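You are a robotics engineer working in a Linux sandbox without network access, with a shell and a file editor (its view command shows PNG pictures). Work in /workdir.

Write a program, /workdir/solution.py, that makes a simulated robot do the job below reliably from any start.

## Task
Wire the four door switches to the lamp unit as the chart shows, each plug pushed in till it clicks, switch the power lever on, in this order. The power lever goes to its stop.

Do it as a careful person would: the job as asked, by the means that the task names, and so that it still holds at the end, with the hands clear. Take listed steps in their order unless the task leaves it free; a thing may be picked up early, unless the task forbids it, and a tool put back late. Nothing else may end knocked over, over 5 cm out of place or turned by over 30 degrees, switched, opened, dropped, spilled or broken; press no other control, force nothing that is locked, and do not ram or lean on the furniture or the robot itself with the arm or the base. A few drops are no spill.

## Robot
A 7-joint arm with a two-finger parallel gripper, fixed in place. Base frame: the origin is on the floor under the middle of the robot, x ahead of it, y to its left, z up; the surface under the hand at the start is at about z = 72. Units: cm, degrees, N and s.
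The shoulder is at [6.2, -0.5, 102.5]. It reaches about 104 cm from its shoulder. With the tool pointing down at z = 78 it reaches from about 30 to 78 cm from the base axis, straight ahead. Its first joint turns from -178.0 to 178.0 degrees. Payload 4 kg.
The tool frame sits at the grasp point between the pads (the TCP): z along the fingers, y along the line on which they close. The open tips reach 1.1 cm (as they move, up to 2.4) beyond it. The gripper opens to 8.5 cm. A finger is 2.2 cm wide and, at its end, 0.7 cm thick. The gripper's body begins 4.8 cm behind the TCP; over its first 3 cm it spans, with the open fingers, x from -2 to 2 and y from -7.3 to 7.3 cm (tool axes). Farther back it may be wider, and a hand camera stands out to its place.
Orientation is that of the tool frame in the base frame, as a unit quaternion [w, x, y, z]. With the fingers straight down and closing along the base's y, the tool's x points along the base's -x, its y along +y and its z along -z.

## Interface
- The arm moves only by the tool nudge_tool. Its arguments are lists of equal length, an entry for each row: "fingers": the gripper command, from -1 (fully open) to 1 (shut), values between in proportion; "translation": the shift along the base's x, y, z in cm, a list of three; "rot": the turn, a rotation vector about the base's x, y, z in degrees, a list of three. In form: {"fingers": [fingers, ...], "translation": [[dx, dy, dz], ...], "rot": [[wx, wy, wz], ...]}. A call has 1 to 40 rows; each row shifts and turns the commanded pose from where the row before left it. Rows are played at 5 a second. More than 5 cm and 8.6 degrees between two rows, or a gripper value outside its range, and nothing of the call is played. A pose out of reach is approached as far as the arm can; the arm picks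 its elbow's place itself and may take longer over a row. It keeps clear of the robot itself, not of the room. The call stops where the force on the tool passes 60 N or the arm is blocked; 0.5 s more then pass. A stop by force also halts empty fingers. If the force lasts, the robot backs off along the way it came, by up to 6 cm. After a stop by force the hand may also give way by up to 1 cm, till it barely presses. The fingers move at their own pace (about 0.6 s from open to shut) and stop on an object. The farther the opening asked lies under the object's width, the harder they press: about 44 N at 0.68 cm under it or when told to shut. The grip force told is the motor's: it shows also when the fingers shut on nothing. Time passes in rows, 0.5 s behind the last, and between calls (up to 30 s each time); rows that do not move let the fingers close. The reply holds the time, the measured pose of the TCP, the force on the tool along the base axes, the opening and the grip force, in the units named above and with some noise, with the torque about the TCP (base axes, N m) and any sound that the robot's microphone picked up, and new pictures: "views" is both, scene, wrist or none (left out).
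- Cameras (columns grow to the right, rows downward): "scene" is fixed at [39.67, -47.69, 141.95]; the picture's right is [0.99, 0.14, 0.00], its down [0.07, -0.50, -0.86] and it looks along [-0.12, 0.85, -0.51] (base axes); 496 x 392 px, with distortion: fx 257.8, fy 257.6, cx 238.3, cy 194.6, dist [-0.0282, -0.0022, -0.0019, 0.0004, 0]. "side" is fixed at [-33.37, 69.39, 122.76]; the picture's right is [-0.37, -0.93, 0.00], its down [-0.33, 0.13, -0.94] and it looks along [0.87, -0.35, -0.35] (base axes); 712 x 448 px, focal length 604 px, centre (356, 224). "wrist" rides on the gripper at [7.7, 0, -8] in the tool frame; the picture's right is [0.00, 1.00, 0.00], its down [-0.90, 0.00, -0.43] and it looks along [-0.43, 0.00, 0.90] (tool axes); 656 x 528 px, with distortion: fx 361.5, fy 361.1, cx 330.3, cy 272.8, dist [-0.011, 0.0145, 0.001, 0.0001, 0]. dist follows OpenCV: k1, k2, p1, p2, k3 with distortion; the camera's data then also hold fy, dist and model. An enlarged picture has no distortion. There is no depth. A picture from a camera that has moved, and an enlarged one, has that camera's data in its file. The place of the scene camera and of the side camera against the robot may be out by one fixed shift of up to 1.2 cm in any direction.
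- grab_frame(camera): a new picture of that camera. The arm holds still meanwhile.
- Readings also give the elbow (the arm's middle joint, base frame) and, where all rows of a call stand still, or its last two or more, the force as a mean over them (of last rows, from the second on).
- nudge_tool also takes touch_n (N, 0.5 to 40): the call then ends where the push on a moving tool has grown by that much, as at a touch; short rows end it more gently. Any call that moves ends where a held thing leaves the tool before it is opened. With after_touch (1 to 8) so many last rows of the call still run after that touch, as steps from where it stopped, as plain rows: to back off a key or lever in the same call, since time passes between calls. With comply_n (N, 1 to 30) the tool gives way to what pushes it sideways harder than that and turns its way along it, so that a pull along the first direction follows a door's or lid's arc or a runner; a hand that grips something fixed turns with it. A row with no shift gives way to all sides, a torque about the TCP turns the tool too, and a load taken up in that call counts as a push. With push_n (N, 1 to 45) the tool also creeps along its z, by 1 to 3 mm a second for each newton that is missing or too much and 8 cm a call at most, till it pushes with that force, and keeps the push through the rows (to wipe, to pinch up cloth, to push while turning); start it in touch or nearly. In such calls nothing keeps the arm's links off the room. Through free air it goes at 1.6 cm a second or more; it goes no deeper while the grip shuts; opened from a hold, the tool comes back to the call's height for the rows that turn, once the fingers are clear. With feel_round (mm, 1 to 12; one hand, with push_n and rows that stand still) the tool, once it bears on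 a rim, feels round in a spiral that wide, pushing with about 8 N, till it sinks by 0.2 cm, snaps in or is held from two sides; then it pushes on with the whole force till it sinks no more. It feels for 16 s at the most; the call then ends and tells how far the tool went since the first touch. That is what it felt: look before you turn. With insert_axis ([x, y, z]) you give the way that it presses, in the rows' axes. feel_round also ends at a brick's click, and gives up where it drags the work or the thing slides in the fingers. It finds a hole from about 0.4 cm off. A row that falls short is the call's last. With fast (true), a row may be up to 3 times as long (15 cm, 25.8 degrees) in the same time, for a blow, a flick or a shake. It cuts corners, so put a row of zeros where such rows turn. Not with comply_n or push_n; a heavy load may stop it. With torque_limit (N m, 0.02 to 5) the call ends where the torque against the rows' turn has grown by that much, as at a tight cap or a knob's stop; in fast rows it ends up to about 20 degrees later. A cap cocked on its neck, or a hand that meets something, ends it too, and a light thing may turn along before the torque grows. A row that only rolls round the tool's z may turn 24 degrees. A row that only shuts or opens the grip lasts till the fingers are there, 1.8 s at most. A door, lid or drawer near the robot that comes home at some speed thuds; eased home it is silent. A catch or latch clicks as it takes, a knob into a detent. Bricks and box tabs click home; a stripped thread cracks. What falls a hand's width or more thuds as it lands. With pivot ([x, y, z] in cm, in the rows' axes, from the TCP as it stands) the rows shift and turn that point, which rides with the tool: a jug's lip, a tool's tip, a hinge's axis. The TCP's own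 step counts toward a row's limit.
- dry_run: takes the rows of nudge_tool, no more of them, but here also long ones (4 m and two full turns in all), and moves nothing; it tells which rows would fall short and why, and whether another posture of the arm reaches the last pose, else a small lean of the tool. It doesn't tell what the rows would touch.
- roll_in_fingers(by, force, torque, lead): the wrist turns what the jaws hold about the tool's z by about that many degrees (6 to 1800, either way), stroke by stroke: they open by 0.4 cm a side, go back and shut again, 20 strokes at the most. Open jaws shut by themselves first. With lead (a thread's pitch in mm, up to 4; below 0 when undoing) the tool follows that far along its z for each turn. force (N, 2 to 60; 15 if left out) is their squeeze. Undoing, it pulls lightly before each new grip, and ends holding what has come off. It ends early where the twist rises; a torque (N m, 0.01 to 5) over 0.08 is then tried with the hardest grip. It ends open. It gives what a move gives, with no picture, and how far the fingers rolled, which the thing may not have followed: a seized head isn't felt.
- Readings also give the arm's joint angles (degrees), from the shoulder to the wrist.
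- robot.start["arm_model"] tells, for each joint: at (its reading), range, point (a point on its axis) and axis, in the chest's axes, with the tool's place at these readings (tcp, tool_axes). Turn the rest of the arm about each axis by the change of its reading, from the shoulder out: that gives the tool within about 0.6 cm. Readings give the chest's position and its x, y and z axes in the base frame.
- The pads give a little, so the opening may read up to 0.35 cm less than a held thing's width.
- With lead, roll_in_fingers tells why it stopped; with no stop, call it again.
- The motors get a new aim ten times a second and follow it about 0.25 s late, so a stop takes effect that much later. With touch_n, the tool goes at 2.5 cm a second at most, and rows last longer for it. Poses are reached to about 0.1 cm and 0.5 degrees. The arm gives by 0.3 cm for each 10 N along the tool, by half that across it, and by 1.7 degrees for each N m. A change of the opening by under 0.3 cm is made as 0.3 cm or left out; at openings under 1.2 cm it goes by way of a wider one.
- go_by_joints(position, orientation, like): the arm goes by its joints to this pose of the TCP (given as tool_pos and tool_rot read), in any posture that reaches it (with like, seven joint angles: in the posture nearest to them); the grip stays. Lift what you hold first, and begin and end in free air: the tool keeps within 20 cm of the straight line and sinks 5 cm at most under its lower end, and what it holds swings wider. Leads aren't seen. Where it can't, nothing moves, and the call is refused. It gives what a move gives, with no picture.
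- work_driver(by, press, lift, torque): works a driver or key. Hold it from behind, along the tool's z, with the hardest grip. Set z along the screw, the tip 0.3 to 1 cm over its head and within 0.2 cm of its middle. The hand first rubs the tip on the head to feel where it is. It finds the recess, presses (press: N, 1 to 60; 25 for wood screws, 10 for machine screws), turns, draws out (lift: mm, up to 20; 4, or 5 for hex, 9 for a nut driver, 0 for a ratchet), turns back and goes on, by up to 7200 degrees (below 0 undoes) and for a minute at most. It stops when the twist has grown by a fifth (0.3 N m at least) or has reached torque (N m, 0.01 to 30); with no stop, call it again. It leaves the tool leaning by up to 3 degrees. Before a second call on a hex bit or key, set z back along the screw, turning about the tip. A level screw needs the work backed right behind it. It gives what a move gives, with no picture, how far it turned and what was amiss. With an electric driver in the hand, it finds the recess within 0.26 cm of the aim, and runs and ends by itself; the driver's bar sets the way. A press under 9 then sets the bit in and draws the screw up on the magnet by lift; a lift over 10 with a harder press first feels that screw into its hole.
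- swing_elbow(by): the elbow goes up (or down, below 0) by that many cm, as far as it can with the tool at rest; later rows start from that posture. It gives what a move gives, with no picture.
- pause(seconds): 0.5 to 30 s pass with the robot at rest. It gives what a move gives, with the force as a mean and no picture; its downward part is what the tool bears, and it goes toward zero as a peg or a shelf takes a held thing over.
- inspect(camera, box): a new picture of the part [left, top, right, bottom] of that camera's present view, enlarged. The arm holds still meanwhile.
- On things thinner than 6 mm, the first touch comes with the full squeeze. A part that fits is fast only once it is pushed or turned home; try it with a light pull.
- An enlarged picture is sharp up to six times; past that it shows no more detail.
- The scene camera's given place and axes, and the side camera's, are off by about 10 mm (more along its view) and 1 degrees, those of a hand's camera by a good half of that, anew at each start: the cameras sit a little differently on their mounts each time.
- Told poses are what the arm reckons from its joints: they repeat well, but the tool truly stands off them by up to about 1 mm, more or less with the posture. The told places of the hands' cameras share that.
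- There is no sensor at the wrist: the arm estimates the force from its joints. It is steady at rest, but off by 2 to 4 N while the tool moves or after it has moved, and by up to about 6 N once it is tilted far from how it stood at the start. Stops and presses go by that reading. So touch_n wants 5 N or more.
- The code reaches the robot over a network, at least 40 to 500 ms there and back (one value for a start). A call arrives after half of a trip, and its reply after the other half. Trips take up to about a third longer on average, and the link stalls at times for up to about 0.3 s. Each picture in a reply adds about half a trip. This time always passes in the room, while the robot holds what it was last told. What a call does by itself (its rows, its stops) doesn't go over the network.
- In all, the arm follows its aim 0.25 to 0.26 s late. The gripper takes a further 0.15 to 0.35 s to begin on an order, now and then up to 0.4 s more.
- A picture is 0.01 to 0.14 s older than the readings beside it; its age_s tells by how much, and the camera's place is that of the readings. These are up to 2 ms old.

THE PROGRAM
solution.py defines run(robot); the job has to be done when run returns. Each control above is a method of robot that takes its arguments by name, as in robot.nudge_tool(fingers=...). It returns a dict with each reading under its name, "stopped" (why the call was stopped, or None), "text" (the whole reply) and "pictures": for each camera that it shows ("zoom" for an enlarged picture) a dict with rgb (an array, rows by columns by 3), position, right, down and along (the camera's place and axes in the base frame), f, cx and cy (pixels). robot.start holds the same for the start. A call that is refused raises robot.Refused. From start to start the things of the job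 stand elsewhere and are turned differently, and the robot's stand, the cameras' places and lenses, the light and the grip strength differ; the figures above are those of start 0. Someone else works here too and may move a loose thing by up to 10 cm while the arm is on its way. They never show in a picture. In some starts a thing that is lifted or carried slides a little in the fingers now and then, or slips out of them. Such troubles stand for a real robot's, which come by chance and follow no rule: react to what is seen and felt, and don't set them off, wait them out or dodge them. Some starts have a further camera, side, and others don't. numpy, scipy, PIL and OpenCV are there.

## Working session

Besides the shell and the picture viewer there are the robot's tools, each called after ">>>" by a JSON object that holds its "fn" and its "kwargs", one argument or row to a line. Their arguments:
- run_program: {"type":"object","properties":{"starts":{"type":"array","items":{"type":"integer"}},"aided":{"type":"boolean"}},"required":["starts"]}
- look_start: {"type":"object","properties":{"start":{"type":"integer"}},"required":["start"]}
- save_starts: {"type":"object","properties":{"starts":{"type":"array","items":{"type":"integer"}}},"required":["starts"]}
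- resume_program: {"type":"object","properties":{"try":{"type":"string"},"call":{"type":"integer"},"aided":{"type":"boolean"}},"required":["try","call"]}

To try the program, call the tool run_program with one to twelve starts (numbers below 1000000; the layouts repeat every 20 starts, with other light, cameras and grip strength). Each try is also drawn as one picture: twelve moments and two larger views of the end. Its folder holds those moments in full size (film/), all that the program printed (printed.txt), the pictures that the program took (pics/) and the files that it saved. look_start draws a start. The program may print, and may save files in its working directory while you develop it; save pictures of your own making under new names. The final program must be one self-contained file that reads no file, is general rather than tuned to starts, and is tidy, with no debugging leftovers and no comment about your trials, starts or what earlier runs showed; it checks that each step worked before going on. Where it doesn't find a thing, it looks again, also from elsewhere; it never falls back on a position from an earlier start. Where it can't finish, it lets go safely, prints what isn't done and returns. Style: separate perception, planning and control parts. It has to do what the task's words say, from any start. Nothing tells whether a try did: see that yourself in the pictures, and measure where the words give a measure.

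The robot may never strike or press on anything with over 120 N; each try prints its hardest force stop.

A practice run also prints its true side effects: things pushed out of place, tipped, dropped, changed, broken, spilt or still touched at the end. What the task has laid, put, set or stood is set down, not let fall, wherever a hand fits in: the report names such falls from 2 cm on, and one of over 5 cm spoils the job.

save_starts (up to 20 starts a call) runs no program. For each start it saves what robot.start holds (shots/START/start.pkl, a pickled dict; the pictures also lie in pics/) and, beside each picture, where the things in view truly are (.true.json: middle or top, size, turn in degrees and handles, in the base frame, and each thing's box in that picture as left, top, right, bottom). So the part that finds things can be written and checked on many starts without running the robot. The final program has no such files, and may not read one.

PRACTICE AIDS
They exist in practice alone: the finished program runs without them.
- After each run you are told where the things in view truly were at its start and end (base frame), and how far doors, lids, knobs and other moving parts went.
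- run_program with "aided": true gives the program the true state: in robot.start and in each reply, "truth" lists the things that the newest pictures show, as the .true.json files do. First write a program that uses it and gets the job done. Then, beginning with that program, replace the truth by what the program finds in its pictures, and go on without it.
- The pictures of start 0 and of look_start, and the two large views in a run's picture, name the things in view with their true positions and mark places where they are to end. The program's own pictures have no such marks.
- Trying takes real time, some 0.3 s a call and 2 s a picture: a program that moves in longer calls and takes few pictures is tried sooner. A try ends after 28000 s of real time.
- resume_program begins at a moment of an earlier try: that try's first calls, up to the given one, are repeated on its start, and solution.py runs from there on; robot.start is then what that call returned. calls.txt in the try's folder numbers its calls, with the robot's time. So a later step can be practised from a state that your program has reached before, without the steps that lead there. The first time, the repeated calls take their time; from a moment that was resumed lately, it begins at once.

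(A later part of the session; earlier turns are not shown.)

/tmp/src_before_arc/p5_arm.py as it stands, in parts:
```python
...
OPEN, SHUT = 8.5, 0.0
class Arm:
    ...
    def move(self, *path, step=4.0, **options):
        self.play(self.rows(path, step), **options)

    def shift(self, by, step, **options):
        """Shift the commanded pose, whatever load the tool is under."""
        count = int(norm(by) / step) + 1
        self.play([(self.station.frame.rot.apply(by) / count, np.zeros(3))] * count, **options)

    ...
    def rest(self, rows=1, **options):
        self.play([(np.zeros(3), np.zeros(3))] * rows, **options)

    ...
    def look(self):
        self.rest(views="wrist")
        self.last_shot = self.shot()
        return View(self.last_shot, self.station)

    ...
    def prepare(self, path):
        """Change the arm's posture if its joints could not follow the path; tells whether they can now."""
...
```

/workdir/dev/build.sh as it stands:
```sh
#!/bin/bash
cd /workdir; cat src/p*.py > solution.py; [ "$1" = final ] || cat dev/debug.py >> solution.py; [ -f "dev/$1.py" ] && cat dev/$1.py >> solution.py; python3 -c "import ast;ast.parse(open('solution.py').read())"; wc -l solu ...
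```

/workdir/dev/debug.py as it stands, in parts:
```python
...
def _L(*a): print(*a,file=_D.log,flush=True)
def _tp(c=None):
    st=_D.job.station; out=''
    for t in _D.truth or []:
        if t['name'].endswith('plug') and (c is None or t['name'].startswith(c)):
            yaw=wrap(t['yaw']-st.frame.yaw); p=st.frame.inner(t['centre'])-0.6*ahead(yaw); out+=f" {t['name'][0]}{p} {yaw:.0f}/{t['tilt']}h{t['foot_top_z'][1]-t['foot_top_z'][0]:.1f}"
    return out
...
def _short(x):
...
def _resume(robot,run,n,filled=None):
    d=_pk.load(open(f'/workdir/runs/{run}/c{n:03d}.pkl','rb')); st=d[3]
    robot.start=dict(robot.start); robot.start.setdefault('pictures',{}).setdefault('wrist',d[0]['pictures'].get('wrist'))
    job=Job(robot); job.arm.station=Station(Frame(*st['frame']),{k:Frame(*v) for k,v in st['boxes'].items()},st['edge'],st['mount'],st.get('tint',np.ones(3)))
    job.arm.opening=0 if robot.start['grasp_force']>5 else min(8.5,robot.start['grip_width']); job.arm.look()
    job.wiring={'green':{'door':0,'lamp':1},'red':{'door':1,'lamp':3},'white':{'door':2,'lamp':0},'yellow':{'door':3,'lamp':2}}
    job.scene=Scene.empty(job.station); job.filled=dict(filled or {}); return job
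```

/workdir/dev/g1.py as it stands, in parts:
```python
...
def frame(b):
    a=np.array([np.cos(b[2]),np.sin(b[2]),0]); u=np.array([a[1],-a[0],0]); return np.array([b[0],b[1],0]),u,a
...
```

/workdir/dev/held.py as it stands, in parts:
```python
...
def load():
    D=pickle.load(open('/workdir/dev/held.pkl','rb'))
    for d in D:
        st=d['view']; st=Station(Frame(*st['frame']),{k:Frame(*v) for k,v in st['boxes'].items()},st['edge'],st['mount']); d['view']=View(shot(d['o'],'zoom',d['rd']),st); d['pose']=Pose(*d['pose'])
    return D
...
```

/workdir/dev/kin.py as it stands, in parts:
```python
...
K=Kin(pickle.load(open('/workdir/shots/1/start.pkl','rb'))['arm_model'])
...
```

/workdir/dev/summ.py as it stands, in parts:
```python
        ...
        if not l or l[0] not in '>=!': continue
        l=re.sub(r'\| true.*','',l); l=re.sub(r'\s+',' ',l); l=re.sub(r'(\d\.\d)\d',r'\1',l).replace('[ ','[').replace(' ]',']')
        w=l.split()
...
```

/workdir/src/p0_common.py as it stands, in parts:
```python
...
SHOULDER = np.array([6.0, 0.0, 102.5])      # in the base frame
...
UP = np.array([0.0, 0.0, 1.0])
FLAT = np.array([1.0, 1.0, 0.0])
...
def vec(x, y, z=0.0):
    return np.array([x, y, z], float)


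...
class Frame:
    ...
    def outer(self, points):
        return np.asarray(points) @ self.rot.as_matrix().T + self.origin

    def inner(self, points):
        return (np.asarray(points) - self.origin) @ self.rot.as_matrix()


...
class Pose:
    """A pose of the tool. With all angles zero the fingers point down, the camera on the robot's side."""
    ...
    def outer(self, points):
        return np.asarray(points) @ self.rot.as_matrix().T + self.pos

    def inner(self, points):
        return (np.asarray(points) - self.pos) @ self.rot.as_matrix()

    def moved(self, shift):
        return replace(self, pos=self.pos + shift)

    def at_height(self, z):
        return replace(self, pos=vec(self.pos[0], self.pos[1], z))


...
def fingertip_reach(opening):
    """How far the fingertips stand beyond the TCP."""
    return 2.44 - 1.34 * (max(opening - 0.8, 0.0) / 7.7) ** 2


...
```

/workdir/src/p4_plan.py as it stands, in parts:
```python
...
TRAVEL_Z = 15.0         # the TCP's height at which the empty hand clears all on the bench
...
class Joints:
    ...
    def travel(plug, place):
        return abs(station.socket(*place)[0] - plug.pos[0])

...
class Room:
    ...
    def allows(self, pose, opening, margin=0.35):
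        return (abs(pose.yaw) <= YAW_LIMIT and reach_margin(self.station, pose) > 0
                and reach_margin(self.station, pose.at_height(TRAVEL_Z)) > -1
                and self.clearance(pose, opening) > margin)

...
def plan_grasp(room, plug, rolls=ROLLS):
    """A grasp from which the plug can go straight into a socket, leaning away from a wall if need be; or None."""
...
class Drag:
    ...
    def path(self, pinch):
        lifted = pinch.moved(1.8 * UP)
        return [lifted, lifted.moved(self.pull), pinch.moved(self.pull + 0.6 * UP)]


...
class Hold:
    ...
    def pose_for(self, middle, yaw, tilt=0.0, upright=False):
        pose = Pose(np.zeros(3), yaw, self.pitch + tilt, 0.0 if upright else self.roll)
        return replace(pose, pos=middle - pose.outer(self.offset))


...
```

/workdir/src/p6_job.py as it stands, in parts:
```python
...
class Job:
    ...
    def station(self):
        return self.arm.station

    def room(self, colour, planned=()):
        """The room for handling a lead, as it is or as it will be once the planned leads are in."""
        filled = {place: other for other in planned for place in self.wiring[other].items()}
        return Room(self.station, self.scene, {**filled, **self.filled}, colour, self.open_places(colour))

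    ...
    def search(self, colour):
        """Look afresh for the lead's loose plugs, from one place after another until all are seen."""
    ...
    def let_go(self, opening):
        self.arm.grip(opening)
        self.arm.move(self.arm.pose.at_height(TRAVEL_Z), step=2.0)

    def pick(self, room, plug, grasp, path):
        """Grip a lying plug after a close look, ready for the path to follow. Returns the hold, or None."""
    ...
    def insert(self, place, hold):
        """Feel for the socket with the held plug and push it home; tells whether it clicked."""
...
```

View /tmp/a.png

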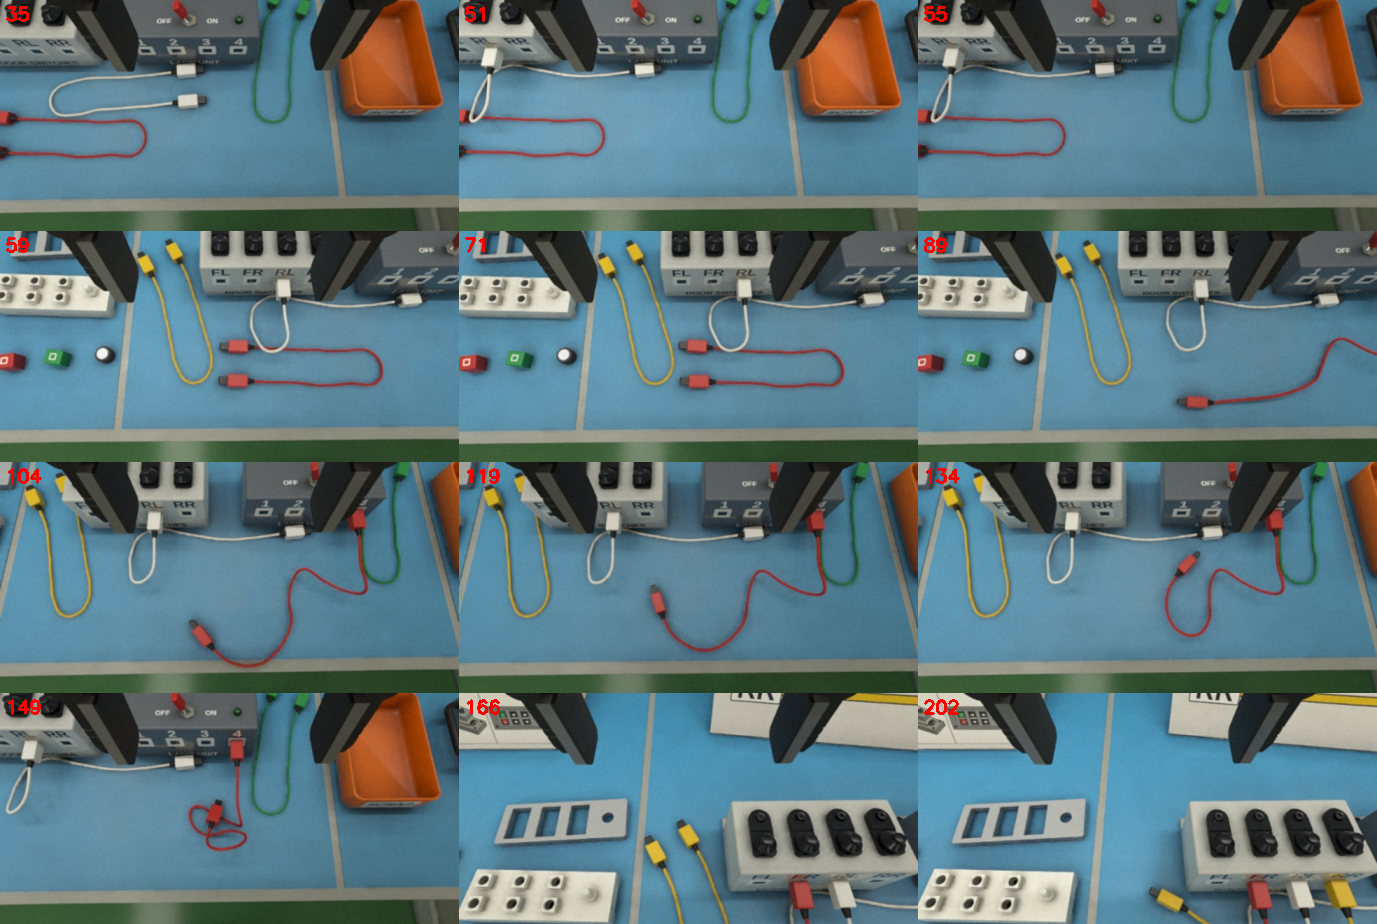

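```bash
cd /workdir && cat dev/e3.py; cat > dev/exp.py <<'E'
job=_resume(robot,'028_start49',51,{('door',2):'white'}); arm=job.arm
job.last_seen['white']=vec(0,-3)
plug=job.search('white')[0]; room=job.room('white')
for k in range(2):
    best=None
    for pitch,back in product((0,4,8),np.arange(0,1.5,0.1)):
        pose=Pose(np.zeros(3),0,pitch); pose=replace(pose,pos=plug.pos*FLAT+vec(0,-back,1.3)-pose.outer(fingertip_reach(0)*UP))
        if room.allows(pose,0,0.15) and (best is None or back<best[0]): best=back,pose
    pose=best[1]; _L('rake',best[0],_short(pose))
    arm.travel(pose.at_height(TRAVEL_Z),SHUT,[pose]); arm.look()
    arm.move(pose.moved(1.2*UP),step=1.5,touch_n=12)
    arm.move(pose.moved(-0.6*UP),step=0.12,touch_n=5)
    arm.rest(2)
    arm.shift(vec(0,-5),0.4)
    arm.look()
    arm.shift(3*UP,0.5)
    job.let_go(SHUT)
    plug=job.search('white')[0]
E
cat dev/var.json; dev/build.sh e3
```

```text
import json as _js
def _run(robot):
    V=_js.load(open('/workdir/dev/var.json'))
    W={'green':{'door':0,'lamp':1},'red':{'door':1,'lamp':3},'white':{'door':2,'lamp':0},'yellow':{'door':3,'lamp':2}}
    job=_resume(robot,V['run'],V['n'],{tuple(p):c for c,*ps in V.get('filled',[]) for p in ps}); arm=job.arm
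    exec(open('/workdir/dev/exp.py').read(),{**globals(),**locals()})
{"run":"019_start44","n":108,"colour":"white","at":[3,-12],"set":{"ARC":0.35,"LANE_Y":-6.5}}
2042 solution.py
```

```bash
cd /workdir && sed -i '1d' dev/exp.py && echo '{"run":"028_start49","n":51,"filled":[["white",["door",2]]]}' > dev/var.json && dev/build.sh e3
```

```text
2042 solution.py
```

>>> {"fn": "resume_program", "kwargs": {
  "try": "028_start49",
  "call": 51,
  "aided": true
}}

```text
start 49: the program ran to its end; ended at 166 s after 32 calls; force stops 0; side effects: none; picture: runs/030_start49/film.png
truly, at the start (base frame, cm): green test lead middle [59.3, -11.4, 72.2]; green plug middle [71.4, -12.3, 72.6], turned -114.0 degrees; green plug middle [69.6, -16.5, 72.6], turned -114.0 degrees; red test lead middle [49.3, 14.7, 72.2]; red plug middle [47.5, 26.5, 72.6], turned -2.0 degrees; red plug middle [52.1, 26.4, 72.6], turned -2.0 degrees; white test lead middle [55.6, 12.0, 72.2]; white plug middle [58.8, 0.6, 72.6], turned -175.0 degrees; white plug middle [54.3, 0.2, 72.6], turned -175.0 degrees; yellow test lead middle [55.3, 33.1, 72.2]; yellow plug middle [65.1, 39.3, 72.6], turned -62.0 degrees; yellow plug middle [67.3, 35.3, 72.6], turned -62.0 degrees; power lever middle [62.2, 0.7, 81.1], turned to -22.0 degrees (shut -22.0, open 22.0); round mirror knob middle [51.0, 43.5, 72.8], turned -90.0 degrees
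truly, at the end (base frame, cm): green test lead middle [59.3, -11.4, 72.2]; green plug middle [71.4, -12.3, 72.6], turned -114.0 degrees; green plug middle [69.6, -16.5, 72.6], turned -114.0 degrees; red test lead middle [49.3, 14.7, 72.2]; red plug middle [47.5, 26.5, 72.6], turned -2.0 degrees; red plug middle [52.1, 26.4, 72.6], turned -2.0 degrees; white test lead middle [55.6, 12.0, 72.2]; white plug middle [58.8, 0.6, 72.6], turned -175.0 degrees; white plug middle [54.3, 0.2, 72.6], turned -175.0 degrees; yellow test lead middle [55.3, 33.1, 72.2]; yellow plug middle [65.1, 39.3, 72.6], turned -62.0 degrees; yellow plug middle [67.3, 35.3, 72.6], turned -62.0 degrees; power lever middle [62.2, 0.7, 81.1], turned to -22.0 degrees (shut -22.0, open 22.0); scrap tray middle [60.0, -26.0, 74.0], turned -90.0 degrees
truly, parts that move: power lever turns from -22 (shut) to 22 (open) degrees: -22 at the start, -22 to -22 on the way, -22 at the end
real 29 cpu 6
```

```bash
cd /workdir && sed 's/ q[-0-9 ]*//; s/  */ /g' runs/030_start49/log.txt | cut -c1-190; tail -5 runs/030_start49/calls.txt | cut -c1-150; wc -l runs/030_start49/calls.txt; sed -n '45,56p' runs/028_start49/calls.txt | cut -c1-120
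```

```text
 1 t100.8 nudge1 [ 4.37 -10.77 23.54] y-0 p-10.0 r-0 F[0 1 1] w8.52 g0{'views': 'wrist'} 
 2 t102.9 nudge2 [ 4.39 -10.87 23.54] y-0 p-10.0 r-0 F[-1 1 0] w8.52 g0
 3 t104.1 nudge1 [ 4.39 -10.87 23.54] y-0 p-10.0 r-0 F[-1 1 0] w8.52 g0{'views': 'wrist'} 
= search [Plug([-0.74 -5.71 0.65] y-84 p0.0 r0 m0.98)] | true w[-1.12 -1.2 0.46] -85/90h1.3 w[-0.72 -5.7 0.46] -85/90h1.3
rake 0.0 Pose([-0.74 -5.71 3.74] y0 p0 r0)
 4 t109.4 nudge4 [-0.69 -5.76 14.95] y0 p-0.1 r-0 F[1 0 1] w0.0 g21
 5 t110.5 nudge1 [-0.69 -5.76 14.95] y0 p-0.1 r-0 F[0 0 1] w0.0 g20{'views': 'wrist'} 
 6 t115.7 nudge7 [-0.76 -5.66 4.92] y-0 p-0.0 r0 F[0 0 2] w0.0 g21{'touch_n': 12} 
 7 t119.6 nudge15 [-0.79 -5.64 3.56] y-0 p-0.0 r0 F[1 1 2] w0.0 g21{'touch_n': 5} ['stopped in row 15: the force on the tool changed by as much ']
 8 t121.0 nudge2 [-0.8 -5.63 3.56] y-0 p-0.0 r0 F[1 1 2] w0.0 g21
 9 t124.5 nudge13 [ -0.81 -10.58 3.56] y-0 p0.1 r0 F[0 2 2] w0.0 g21
 10 t125.7 nudge1 [ -0.8 -10.57 3.56] y-0 p-0.0 r0 F[0 2 2] w0.0 g20{'views': 'wrist'} 
 11 t128.2 nudge7 [ -0.76 -10.62 6.55] y-0 p-0.0 r0 F[0 0 0] w0.0 g20
 12 t129.8 nudge3 [ -0.75 -10.63 6.56] y-0 p-0.0 r0 F[0 1 0] w0.0 g20
 13 t131.8 nudge5 [ -0.8 -10.6 15.05] y-0 p0.1 r0 F[-1 0 0] w0.0 g21
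 14 t133.9 nudge4 [ 4.41 -10.9 23.49] y0 p-10.1 r0 F[-1 1 1] w8.52 g0
 15 t135.1 nudge1 [ 4.4 -10.89 23.5 ] y0 p-10.1 r0 F[-1 1 1] w8.52 g0{'views': 'wrist'} 
= search [Plug([-0.74 -5.71 0.65] y-84 p0.0 r0 m0.99)] | true w[-1.12 -1.2 0.46] -85/90h1.3 w[-0.72 -5.7 0.46] -85/90h1.3
rake 0.0 Pose([-0.74 -5.71 3.74] y0 p0 r0)
 16 t139.1 nudge4 [-0.7 -5.69 15.02] y0 p-0.2 r0 F[1 0 0] w0.0 g22
 17 t140.4 nudge1 [-0.69 -5.69 15.02] y0 p-0.2 r0 F[1 0 0] w0.0 g22{'views': 'wrist'} 
 18 t145.6 nudge7 [-0.84 -5.67 4.86] y0 p-0.0 r-0 F[1 0 2] w0.0 g23{'touch_n': 12} 
 19 t149.7 nudge15 [-0.65 -5.64 3.58] y0 p-0.0 r-0 F[0 0 3] w0.0 g22{'touch_n': 5} ['stopped in row 15: the force on the tool changed by as much ']
 20 t151.0 nudge2 [-0.66 -5.62 3.58] y0 p-0.0 r-0 F[0 0 3] w0.0 g22
 21 t154.6 nudge13 [ -0.68 -10.62 3.55] y0 p-0.0 r-0 F[0 2 1] w0.0 g22
 22 t155.8 nudge1 [ -0.66 -10.6 3.55] y0 p-0.0 r-0 F[0 2 1] w0.0 g23{'views': 'wrist'} 
 23 t158.3 nudge7 [ -0.67 -10.58 6.56] y0 p0.1 r-0 F[ 0 -1 0] w0.0 g23
 24 t159.9 nudge3 [ -0.68 -10.58 6.56] y0 p-0.0 r-0 F[ 0 -1 0] w0.0 g22
 25 t161.9 nudge5 [ -0.71 -10.59 15.07] y0 p0.1 r-0 F[ 0 0 -1] w0.0 g23
 26 t164.1 nudge4 [ 4.43 -10.93 23.49] y-0 p-9.9 r0 F[0 0 0] w8.52 g0
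 27 t165.3 nudge1 [ 4.42 -10.93 23.48] y-0 p-9.9 r0 F[0 0 0] w8.52 g0{'views': 'wrist'} 
= search [Plug([-0.74 -5.71 0.65] y-84 p0.0 r0 m0.99)] | true w[-1.12 -1.2 0.46] -85/90h1.3 w[-0.72 -5.7 0.46] -85/90h1.3
79 159.9 s nudge_tool
80 161.9 s nudge_tool
81 162.3 s dry_run
82 164.1 s nudge_tool
83 165.3 s nudge_tool
83 runs/030_start49/calls.txt
45 87.3 s nudge_tool
46 89.2 s dry_run
47 92.9 s nudge_tool
48 94.1 s nudge_tool
49 95.9 s dry_run
50 98.1 s nudge_tool
51 99.3 s nudge_tool
52 101.2 s dry_run
53 104.8 s nudge_tool
54 106.0 s nudge_tool
55 107.9 s nudge_tool
56 110.6 s nudge_tool
```

```bash
cd /workdir && cat > dev/at.py <<'E'
import sys,re
run=sys.argv[1]
for n in sys.argv[2:]:
    t=next(float(m[1]) for l in open(f'/workdir/runs/{run}/log.txt') if (m:=re.match(rf"  {n} t([\d.]+)",l)))
    print(n,'->',next(l.split()[0] for l in open(f'/workdir/runs/{run}/calls.txt') if l.split()[0].isdigit() and abs(float(l.split()[1])-t)<0.06))
E
python3 dev/at.py 028_start49 51 202; python3 dev/at.py 028_start47 88 ; sed -i 's/    arm.shift(vec(0,-5),0.4)/    arm.rest(4,push_n=[8,16][k]); arm.shift(vec(0,-5),0.4,push_n=[8,16][k])/' dev/exp.py; cat dev/exp.py
```

```text
51 -> 69
202 -> 244
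88 -> 111
job.last_seen['white']=vec(0,-3)
plug=job.search('white')[0]; room=job.room('white')
for k in range(2):
    best=None
    for pitch,back in product((0,4,8),np.arange(0,1.5,0.1)):
        pose=Pose(np.zeros(3),0,pitch); pose=replace(pose,pos=plug.pos*FLAT+vec(0,-back,1.3)-pose.outer(fingertip_reach(0)*UP))
        if room.allows(pose,0,0.15) and (best is None or back<best[0]): best=back,pose
    pose=best[1]; _L('rake',best[0],_short(pose))
    arm.travel(pose.at_height(TRAVEL_Z),SHUT,[pose]); arm.look()
    arm.move(pose.moved(1.2*UP),step=1.5,touch_n=12)
    arm.move(pose.moved(-0.6*UP),step=0.12,touch_n=5)
    arm.rest(2)
    arm.rest(4,push_n=[8,16][k]); arm.shift(vec(0,-5),0.4,push_n=[8,16][k])
    arm.look()
    arm.shift(3*UP,0.5)
    job.let_go(SHUT)
    plug=job.search('white')[0]
```

>>> {"fn": "resume_program", "kwargs": {
  "try": "028_start49",
  "call": 69,
  "aided": true
}}

```text
start 49: the program ran to its end; ended at 222 s after 34 calls; force stops 0; side effects: none; picture: runs/031_start49/film.png
truly, at the start (base frame, cm): green test lead middle [59.3, -11.4, 72.2]; green plug middle [71.4, -12.3, 72.6], turned -114.0 degrees; green plug middle [69.6, -16.5, 72.6], turned -114.0 degrees; red test lead middle [49.3, 14.7, 72.2]; red plug middle [47.5, 26.5, 72.6], turned -2.0 degrees; red plug middle [52.1, 26.4, 72.6], turned -2.0 degrees; white test lead middle [55.6, 12.0, 72.2]; white plug middle [58.8, 0.6, 72.6], turned -175.0 degrees; white plug middle [54.3, 0.2, 72.6], turned -175.0 degrees; yellow test lead middle [55.3, 33.1, 72.2]; yellow plug middle [65.1, 39.3, 72.6], turned -62.0 degrees; yellow plug middle [67.3, 35.3, 72.6], turned -62.0 degrees; power lever middle [62.2, 0.7, 81.1], turned to -22.0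 degrees (shut -22.0, open 22.0); round mirror knob middle [51.0, 43.5, 72.8], turned -90.0 degrees
truly, at the end (base frame, cm): green test lead middle [59.3, -11.4, 72.2]; green plug middle [71.4, -12.3, 72.6], turned -114.0 degrees; green plug middle [69.6, -16.5, 72.6], turned -114.0 degrees; red test lead middle [49.3, 14.7, 72.2]; red plug middle [47.5, 26.5, 72.6], turned -2.0 degrees; red plug middle [52.1, 26.4, 72.6], turned -2.0 degrees; white test lead middle [56.2, 17.4, 73.2]; white plug middle [58.1, 1.3, 72.6], turned -168.0 degrees; white plug middle [59.3, 20.0, 76.2], turned -90.0 degrees; yellow test lead middle [55.3, 33.1, 72.2]; yellow plug middle [65.1, 39.3, 72.6], turned -62.0 degrees; yellow plug middle [67.3, 35.3, 72.6], turned -62.0 degrees; power lever middle [62.2, 0.7, 81.1], turned to -22.0 degrees (shut -22.0, open 22.0); scrap tray middle [60.0, -26.0, 74.0], turned -90.0 degrees
truly, parts that move: power lever turns from -22 (shut) to 22 (open) degrees: -22 at the start, -22 to -22 on the way, -22 at the end
real 37 cpu 7
```

```bash
cd /workdir && cat > dev/last.sh <<'E'
#!/bin/bash
# the newest run's log, without plain free moves
r=$(ls -t /workdir/runs | head -1); echo $r; sed 's/ q[-0-9 ]*//; s/  */ /g; s/stopped in row/STOP/; s/: the force on the tool changed by as much//' /workdir/runs/$r/log.txt | grep -v "g0$" | grep -v "w8.* g0{'views" | cut -c1-${1:-170}
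E
chmod +x dev/last.sh; dev/last.sh
```

```text
031_start49
= search [Plug([-1.19 -1.21 0.65] y-84 p0.0 r0 m0.83)] | true w[-1.12 -1.21 0.46] -84/90h1.3 w[-19.93 -1.27 4.06] 0/90h1.4
rake 0.30000000000000004 Pose([-1.19 -1.85 3.72] y0 p8 r0)
 4 t160.0 nudge5 [-1.21 -1.88 15. ] y-0 p8.1 r0 F[ 1 -2 2] w0.0 g22
 5 t161.2 nudge1 [-1.19 -1.89 15.03] y-0 p8.1 r0 F[ 1 -2 2] w0.0 g22{'views': 'wrist'} 
 6 t166.4 nudge7 [-1.16 -1.81 4.91] y-0 p8.1 r0 F[1 1 2] w0.0 g22{'touch_n': 12} 
 7 t170.2 nudge15 [-1.18 -1.81 3.61] y0 p8.0 r-0 F[0 0 2] w0.0 g22{'touch_n': 5} ['STOP 15 ']
 8 t171.6 nudge2 [-1.18 -1.81 3.61] y0 p8.0 r-0 F[0 0 2] w0.0 g22
 9 t173.3 nudge4 [-1.18 -1.8 3.6 ] y0 p8.0 r-0 F[ 0 -2 7] w0.0 g23{'push_n': 8} 
 10 t176.9 nudge13 [-1.15 -6.35 2.42] y0 p8.3 r-0 F[0 4 4] w0.0 g22{'push_n': 8} 
 11 t178.1 nudge1 [-1.15 -6.36 2.42] y0 p8.1 r-0 F[0 4 4] w0.0 g22{'views': 'wrist'} 
 12 t180.6 nudge7 [-1.18 -6.56 5.22] y0 p8.0 r-0 F[1 1 0] w0.0 g23
 13 t182.2 nudge3 [-1.16 -6.57 5.17] y0 p8.0 r-0 F[1 0 0] w0.0 g22
 14 t184.3 nudge5 [-1.22 -6.56 15.06] y0 p8.0 r-0 F[ 0 0 -1] w0.0 g22
= search [Plug([-1.34 -1.21 0.65] y-80 p0.0 r0 m0.83)] | true w[-1.32 -1.23 0.46] -82/90h1.3 w[-19.93 -1.27 4.06] 0/90h1.4
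rake 0.30000000000000004 Pose([-1.34 -1.85 3.72] y0 p8 r0)
 17 t193.0 nudge5 [-1.39 -1.83 14.92] y-0 p8.0 r0 F[ 0 -1 2] w0.0 g23
 18 t194.2 nudge1 [-1.39 -1.83 14.93] y-0 p8.0 r0 F[ 0 -1 2] w0.0 g23{'views': 'wrist'} 
 19 t199.5 nudge7 [-1.3 -1.81 4.92] y-0 p8.0 r0 F[ 0 -1 3] w0.0 g23{'touch_n': 12} 
 20 t203.7 nudge16 [-1.34 -1.86 3.63] y0 p7.8 r-0 F[0 0 2] w0.0 g24{'touch_n': 5} ['STOP 16 ']
 21 t205.1 nudge2 [-1.34 -1.86 3.63] y0 p7.9 r-0 F[0 0 2] w0.0 g23
 22 t206.9 nudge4 [-1.33 -1.85 3.61] y0 p7.7 r-0 F[-1 -6 14] w0.0 g20{'push_n': 16} 
 23 t210.5 nudge13 [-1.28 -5.53 2.41] y0 p9.4 r-0 F[ 0 13 16] w0.0 g23{'push_n': 16} 
 24 t211.7 nudge1 [-1.3 -5.6 2.4] y0 p9.2 r-0 F[ 0 11 17] w0.0 g23{'views': 'wrist'} 
 25 t214.3 nudge7 [-1.31 -6.44 4.47] y0 p8.0 r-0 F[ 0 0 -1] w0.0 g24
 26 t215.8 nudge3 [-1.29 -6.46 4.44] y0 p8.0 r-0 F[ 0 0 -1] w0.0 g23
 27 t218.1 nudge6 [-1.31 -6.48 14.95] y0 p8.0 r-0 F[0 1 1] w0.0 g23
= search [Plug([-1.94 -1.96 0.65] y-76 p0.0 r0 m0.98)] | true w[-1.81 -1.98 0.46] -78/90h1.3 w[-19.93 -1.27 4.06] 0/90h1.4
```

```bash
cd /workdir && cat > dev/exp.py <<'E'
c=V['colour']; job.last_seen[c]=vec(*V['at'])
plugs=job.search(c); room=job.room(c)
plug,grasp=[(p,g) for p in plugs if (g:=plan_grasp(room,p))][V.get('which',0)]
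def snap(tag):
    ims=[]
    for cam in ('scene','side'):
        try: r=robot.grab_frame(camera=cam); cv2.imwrite(f'{tag}_{cam}.png',r['pictures'][cam]['rgb'][...,::-1])
        except robot.Refused: pass
    _L('snap',tag,_tp(c))
hold=job.pick(room,plug,grasp,[])
P=lambda x,y,z,yaw: hold.pose_for(vec(x,y,z),yaw,upright=True)
x0,y0=plug.pos[:2]
arm.move(P(x0,y0,4,plug.yaw),step=1.0)
for k,(x,y,z,yaw) in enumerate(V['way']):
    if not arm.prepare([P(x,y,z,yaw)]): _L('cannot')
    arm.move(P(x,y,z,yaw),step=V.get('step',1.5)); snap(f's{k}')
E
echo '{"run":"028_start49","n":35,"colour":"white","at":[0,-3],"way":[[-6,-9,22,-60],[-2,-10,42,0],[8,-11,42,70],[8,-11,34,70],[3,-11,27,70],[-6,-11,16,70],[-14,-10,8,60],[-20,-8.5,4.2,0]]}' > dev/var.json; sed -i 's/    if not arm.prepare.*//' dev/exp.py; dev/build.sh e3
```

```text
2042 solution.py
```

>>> {"fn": "resume_program", "kwargs": {
  "try": "028_start49",
  "call": 51,
  "aided": true
}}

```text
start 49: the program ran to its end; ended at 157 s after 36 calls; force stops 0; side effects: white lead b is still touched; picture: runs/032_start49/film.png
truly, at the start (base frame, cm): green test lead middle [59.3, -11.4, 72.2]; green plug middle [71.4, -12.3, 72.6], turned -114.0 degrees; green plug middle [69.6, -16.5, 72.6], turned -114.0 degrees; red test lead middle [49.3, 14.7, 72.2]; red plug middle [47.5, 26.5, 72.6], turned -2.0 degrees; red plug middle [52.1, 26.4, 72.6], turned -2.0 degrees; white test lead middle [55.6, 12.0, 72.2]; white plug middle [58.8, 0.6, 72.6], turned -175.0 degrees; white plug middle [54.3, 0.2, 72.6], turned -175.0 degrees; yellow test lead middle [55.3, 33.1, 72.2]; yellow plug middle [65.1, 39.3, 72.6], turned -62.0 degrees; yellow plug middle [67.3, 35.3, 72.6], turned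 -62.0 degrees; power lever middle [62.2, 0.7, 81.1], turned to -22.0 degrees (shut -22.0, open 22.0); round mirror knob middle [51.0, 43.5, 72.8], turned -90.0 degrees
truly, at the end (base frame, cm): green test lead middle [59.3, -11.4, 72.2]; green plug middle [71.4, -12.3, 72.6], turned -114.0 degrees; green plug middle [69.6, -16.5, 72.6], turned -114.0 degrees; red test lead middle [49.3, 14.7, 72.2]; red plug middle [47.5, 26.5, 72.6], turned -2.0 degrees; red plug middle [52.1, 26.4, 72.6], turned -2.0 degrees; white test lead middle [47.3, 5.1, 73.0]; white plug middle [52.0, 20.1, 76.2], turned -90.0 degrees; yellow test lead middle [55.3, 33.1, 72.2]; yellow plug middle [65.1, 39.3, 72.6], turned -62.0 degrees; yellow plug middle [67.3, 35.3, 72.6], turned -62.0 degrees; power lever middle [62.2, 0.7, 81.1], turned to -22.0 degrees (shut -22.0, open 22.0); round mirror knob middle [51.0, 43.5, 72.8], turned -90.0 degrees; green unlock button middle [50.5, 49.5, 73.0], turned -96.0 degrees; white guide frame middle [59.5, 51.0, 74.1], turned -92.0 degrees; silver bezel middle [69.0, 51.0, 72.6], turned -87.0 degrees
truly, parts that move: power lever turns from -22 (shut) to 22 (open) degrees: -22 at the start, -22 to -22 on the way, -22 at the end
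real 53 cpu 4
```

```bash
cd /workdir && dev/last.sh | grep -E "snap|nudge" | tail -17; cat > dev/snaps.py <<'E'
import cv2,glob,os,sys,numpy as np
r=max(glob.glob('/workdir/runs/*'),key=os.path.getmtime); cam=sys.argv[1]; box=[int(a) for a in sys.argv[2:6]]
ims=[cv2.imread(f) for f in sorted(glob.glob(f'{r}/s*_{cam}.png'))]
if box: ims=[i[box[1]:box[3],box[0]:box[2]] for i in ims]
ims=[cv2.resize(i,(380,int(380*i.shape[0]/i.shape[1])),interpolation=cv2.INTER_CUBIC) for i in ims]
while len(ims)%4: ims.append(ims[0]*0)
cv2.imwrite('/tmp/a.png',np.vstack([np.hstack(ims[i:i+4]) for i in range(0,len(ims),4)]))
E
ls runs/$(ls -t runs | head -1) | grep png | tr '\n' ' '; python3 dev/snaps.py scene
```

```text
 10 t122.7 nudge4 [-1.6 -5.83 6.11] y-84 p10.2 r0 F[ 0 1 -1] w1.59 g29
 11 t126.2 nudge13 [-6.64 -9.5 24.01] y-60 p10.4 r0 F[1 0 1] w1.59 g29
snap s0 w[-0.55 -1.55 0.76] -60/76h2.4 w[-5.94 -9.05 21.76] -60/90h1.3
 14 t131.4 nudge14 [ -2.05 -10.89 44.09] y-0 p10.2 r-0 F[-1 1 -1] w1.59 g29
snap s1 w[ -4.12 -18.46 4.76] 171/3h3.9 w[ -2.03 -10.05 41.86] -1/90h1.3
 17 t135.8 nudge10 [ 8.81 -11.25 44.05] y70 p10.4 r0 F[ 0 -1 1] w1.59 g29
snap s2 w[ 16.35 -14.37 4.56] -116/3h3.9 w[ 7.95 -10.95 41.76] 70/90h1.3
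 20 t139.5 nudge6 [ 8.73 -11.27 36.06] y70 p9.7 r0 F[0 0 2] w1.59 g28
snap s3 w[ 16.94 -14.29 1.66] -114/32h4.1 w[ 7.95 -11.05 33.86] 70/89h1.4
 23 t143.0 nudge6 [ 3.79 -11.34 29.1 ] y70 p10.3 r0 F[0 0 2] w1.59 g29
snap s4 w[ 16.18 -13.86 0.76] -30/83h2.0 w[ 3.05 -11.05 26.86] 70/90h1.3
 26 t147.4 nudge10 [ -5.12 -11.21 18.08] y70 p10.5 r-0 F[2 0 2] w1.59 g28
snap s5 w[ 16. -12.88 0.66] -126/90h1.6 w[ -6.05 -10.96 15.86] 70/90h1.3
 29 t151.3 nudge8 [-13.32 -10.43 10.06] y60 p10.2 r-0 F[1 0 2] w1.59 g28
snap s6 w[ 15.82 -13.02 0.66] -111/90h1.6 w[-14.1 -10.06 7.86] 60/90h1.3
 32 t155.4 nudge9 [-20.03 -9.35 6.29] y0 p10.3 r0 F[2 0 0] w1.59 g29
snap s7 w[ 14.59 -14.54 0.46] -99/90h1.3 w[-20.02 -8.57 4.06] 0/90h1.3
film.png s0_scene.png s0_side.png s1_scene.png s1_side.png s2_scene.png s2_side.png s3_scene.png s3_side.png s4_scene.png s4_side.png s5_scene.png s5_side.png s6_scene.png s6_side.png s7_scene.png s7_side.png 
```

View /tmp/a.png

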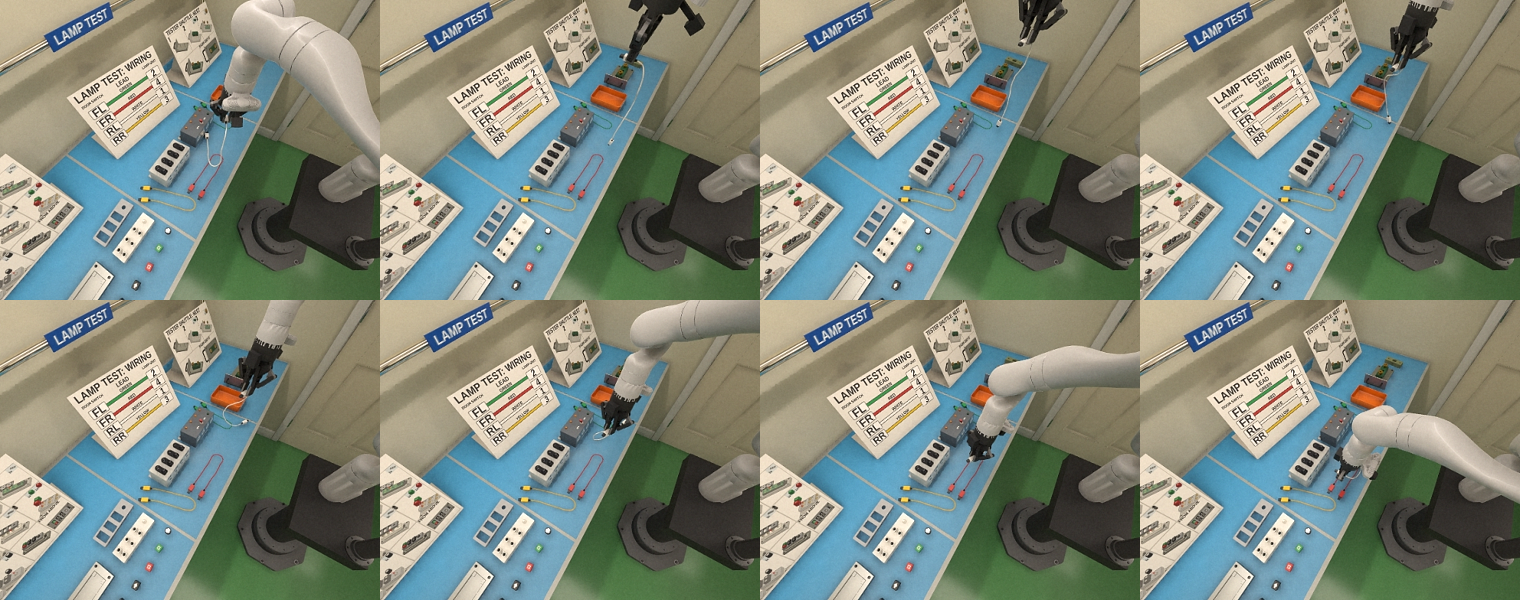

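```bash
cd /workdir && grep -l "left the" runs/*/log.txt; sed -n "/^ \+64 /,/^ \+70 /p" runs/028_start49/log.txt | sed 's/ q[-0-9 ]*//; s/  */ /g' | cut -c1-220; grep -h "= held_plug" runs/02[78]*/log.txt | sed 's/| true.*//' | awk '{print}' | grep -oE " p-?[0-9.]+" | sort | uniq -c | sort -k2 | tr '\n' ' '; python3 - <<'E'
import sys; sys.path.insert(0,'/workdir/dev')
from replay import *
import glob
for r in sorted(glob.glob('/workdir/runs/02[78]*')+glob.glob('/workdir/runs/019*')):
    st=station(r.split('/')[-1],int(sorted(glob.glob(r+'/c*.pkl'))[12][-7:-4])); print(r[-2:],st.frame.inner(SHOULDER)[:2].round(),end='; ')
print(K.at if 0 else pickle.load(open('/workdir/shots/1/start.pkl','rb'))['arm_model']['range'])
E
```

```text
runs/028_start48/log.txt
runs/028_start49/log.txt
 64 t192.2 nudge7 [-25.03 -7.98 2.73] y88 p10.1 r-0 F[0 0 2] w2.97 g0{'touch_n': 7} 
= lower_onto 0.02 
 65 t194.3 nudge3 [-24.94 -7.95 2.84] y88 p10.4 r-0 F[ 0 -1 3] w1.59 g29
= pick Hold([-0.4 0. 2.3] p10.4 r-0) | true r[-25.82 -12.49 0.46] 88/90h1.3 r[-25.72 -7.99 0.56] 88/90h1.3
> carry [Pose([-24.94 -7.96 8.6 ] y88 p10 r0), Pose([-22.63 -7.91 10.19] y66 p10 r0), Pose([-20.43 -7.8 10.19] y44 p10 r0), Pose([-18.26 -7.59 10.19] y25 p10 r0)]
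 66 t197.0 nudge40 [-25.01 -8.04 7.02] y88 p10.4 r-0 F[0 1 0] w0.0 g24{'touch_n': 14} ['stopped in row 3: the held thing left the tool; the commande']
 67 t198.6 nudge2 [-24.95 -8.03 8.6 ] y88 p10.4 r-0 F[0 0 0] w0.0 g23{'touch_n': 14} 
= carry False 
> lay_aside red Hold([-0.4 0. 2.3] p10.4 r-0) red 4.00
> put_down red Hold([-0.4 0. 2.3] p10.4 r-0)
 68 t200.9 nudge3 [-24.95 -8.04 8.57] y88 p10.4 r-0 F[0 0 0] w3.0 g0
 69 t202.7 nudge4 [-24.94 -8.06 15.1 ] y88 p10.4 r-0 F[ 0 -1 -1] w3.0 g0
= put_down None | true r[-25.82 -12.49 0.46] 88/90h1.3 r[-25.92 -7.82 0.46] 85/90h1.3
= lay_aside None | true r[-25.82 -12.49 0.46] 88/90h1.3 r[-25.92 -7.82 0.46] 85/90h1.3
= plug_in False | true r[-25.82 -12.49 0.46] 88/90h1.3 r[-25.92 -7.82 0.46] 85/90h1.3
 70 t206.9 nudge14 [-27.4 -10.71 23.43] y-0 p-10.1 r0 F[0 1 0] w8.52 g0
     10  p-0.4       4  p-0.8       1  p-1.5       1  p-19.5       1  p-2.6       1  p-4.5       1  p-5.2       3  p-6.0       1  p-6.4      36  p0.0       9  p0.4       7  p0.8       1  p1.9       1  p2.6       1  p3.8       1  p4.5       1  p5.6       1  p9.8 42 [-10. -61.]; 44 [  5. -56.]; 41 [ -1. -46.]; 43 [-11. -51.]; 45 [ -6. -61.]; 46 [ -1. -51.]; 47 [ -6. -66.]; 48 [  0. -54.]; 49 [  0. -54.]; 50 [ -1. -51.]; 51 [ -1. -51.]; 52 [ -6. -56.]; 53 [ -0. -59.]; 54 [ -3. -59.]; [[-175.0, 175.0], [-126.0, 126.0], [-175.0, 175.0], [2.0, 145.0], [-175.0, 175.0], [-117.0, 117.0], [-175.0, 175.0]]
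```

```bash
cd /workdir && grep -B4 -A3 "left the" runs/028_start48/log.txt | sed 's/ q[-0-9 ]*//; s/  */ /g' | cut -c1-200; for r in 027_start41 027_start43 027_start45 027_start46 028_start48 028_start50 028_start52 028_start49; do echo $r; grep -E "^= (pick|checked_hold) Hold" runs/$r/log.txt | sed 's/| true.*//; s/= pick Hold/\nP/; s/= checked_hold Hold/ C/; s/  */ /g' | tr -d '\n' | sed 's/P(/\nP(/g' | awk 'NF>6' | python3 -c "
import sys,re
for l in sys.stdin:
    v=[[float(x) for x in re.findall(r'-?\d+\.?\d*',g)] for g in re.findall(r'\(.*?\)',l)]
    d=[round(b-a,2) for a,b in zip(v[0],v[1])]
    if max(abs(d[0]),abs(d[2]))>0.2 or abs(d[3])>3: print('  ',d)
"; done
```

```text
= held_plug Plug([ 1.83 -8.59 8.14] y0 p-0.8 r21 m0.00) | true y[ 1.99 -8.54 7.98] 1/91h1.8 y[-15.92 -1.23 4.18] -0/90h1.4
= checked_hold Hold([-0.35 0. 2.43] p5.9 r-21) | true y[ 1.99 -8.54 7.98] 1/91h1.8 y[-15.92 -1.23 4.18] -0/90h1.4
 193 t548.4 nudge12 [ 1.15 -4.18 6.4 ] y-0 p5.9 r-21 F[0 0 1] w1.72 g31{'touch_n': 14} 
 194 t549.2 nudge1 [ 1.13 -3.63 6.39] y0 p5.8 r-21 F[0 0 0] w1.72 g31
 195 t551.3 nudge19 [ 1.09 -2.58 6.37] y0 p5.9 r-21 F[1 0 2] w0.0 g22{'touch_n': 11} ['stopped in row 9: the held thing left the tool; the commande']
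 196 t553.4 nudge7 [ 1.11 -3.75 6.37] y0 p5.9 r-21 F[0 0 2] w0.0 g22
= insert False 
 197 t555.0 nudge3 [ 1.11 -3.74 6.37] y0 p5.9 r-21 F[0 0 2] w2.8 g0
027_start41
   [-0.13, 0.0, 0.23, -4.4, 0.0]
   [-0.06, 0.0, 0.21, -10.0, 0.0]
027_start43
027_start45
027_start46
028_start48
   [0.11, 0.0, -0.04, 4.7, -0.0]
   [0.02, 0.0, -0.2, 5.3, -1.0]
   [0.3, 0.0, -0.29, 6.2, -6.0]
028_start50
028_start52
028_start49
   [0.06, 0.0, -0.73, 19.5, -0.0]
   [-0.17, 0.0, -0.27, -1.0, 0.0]
```

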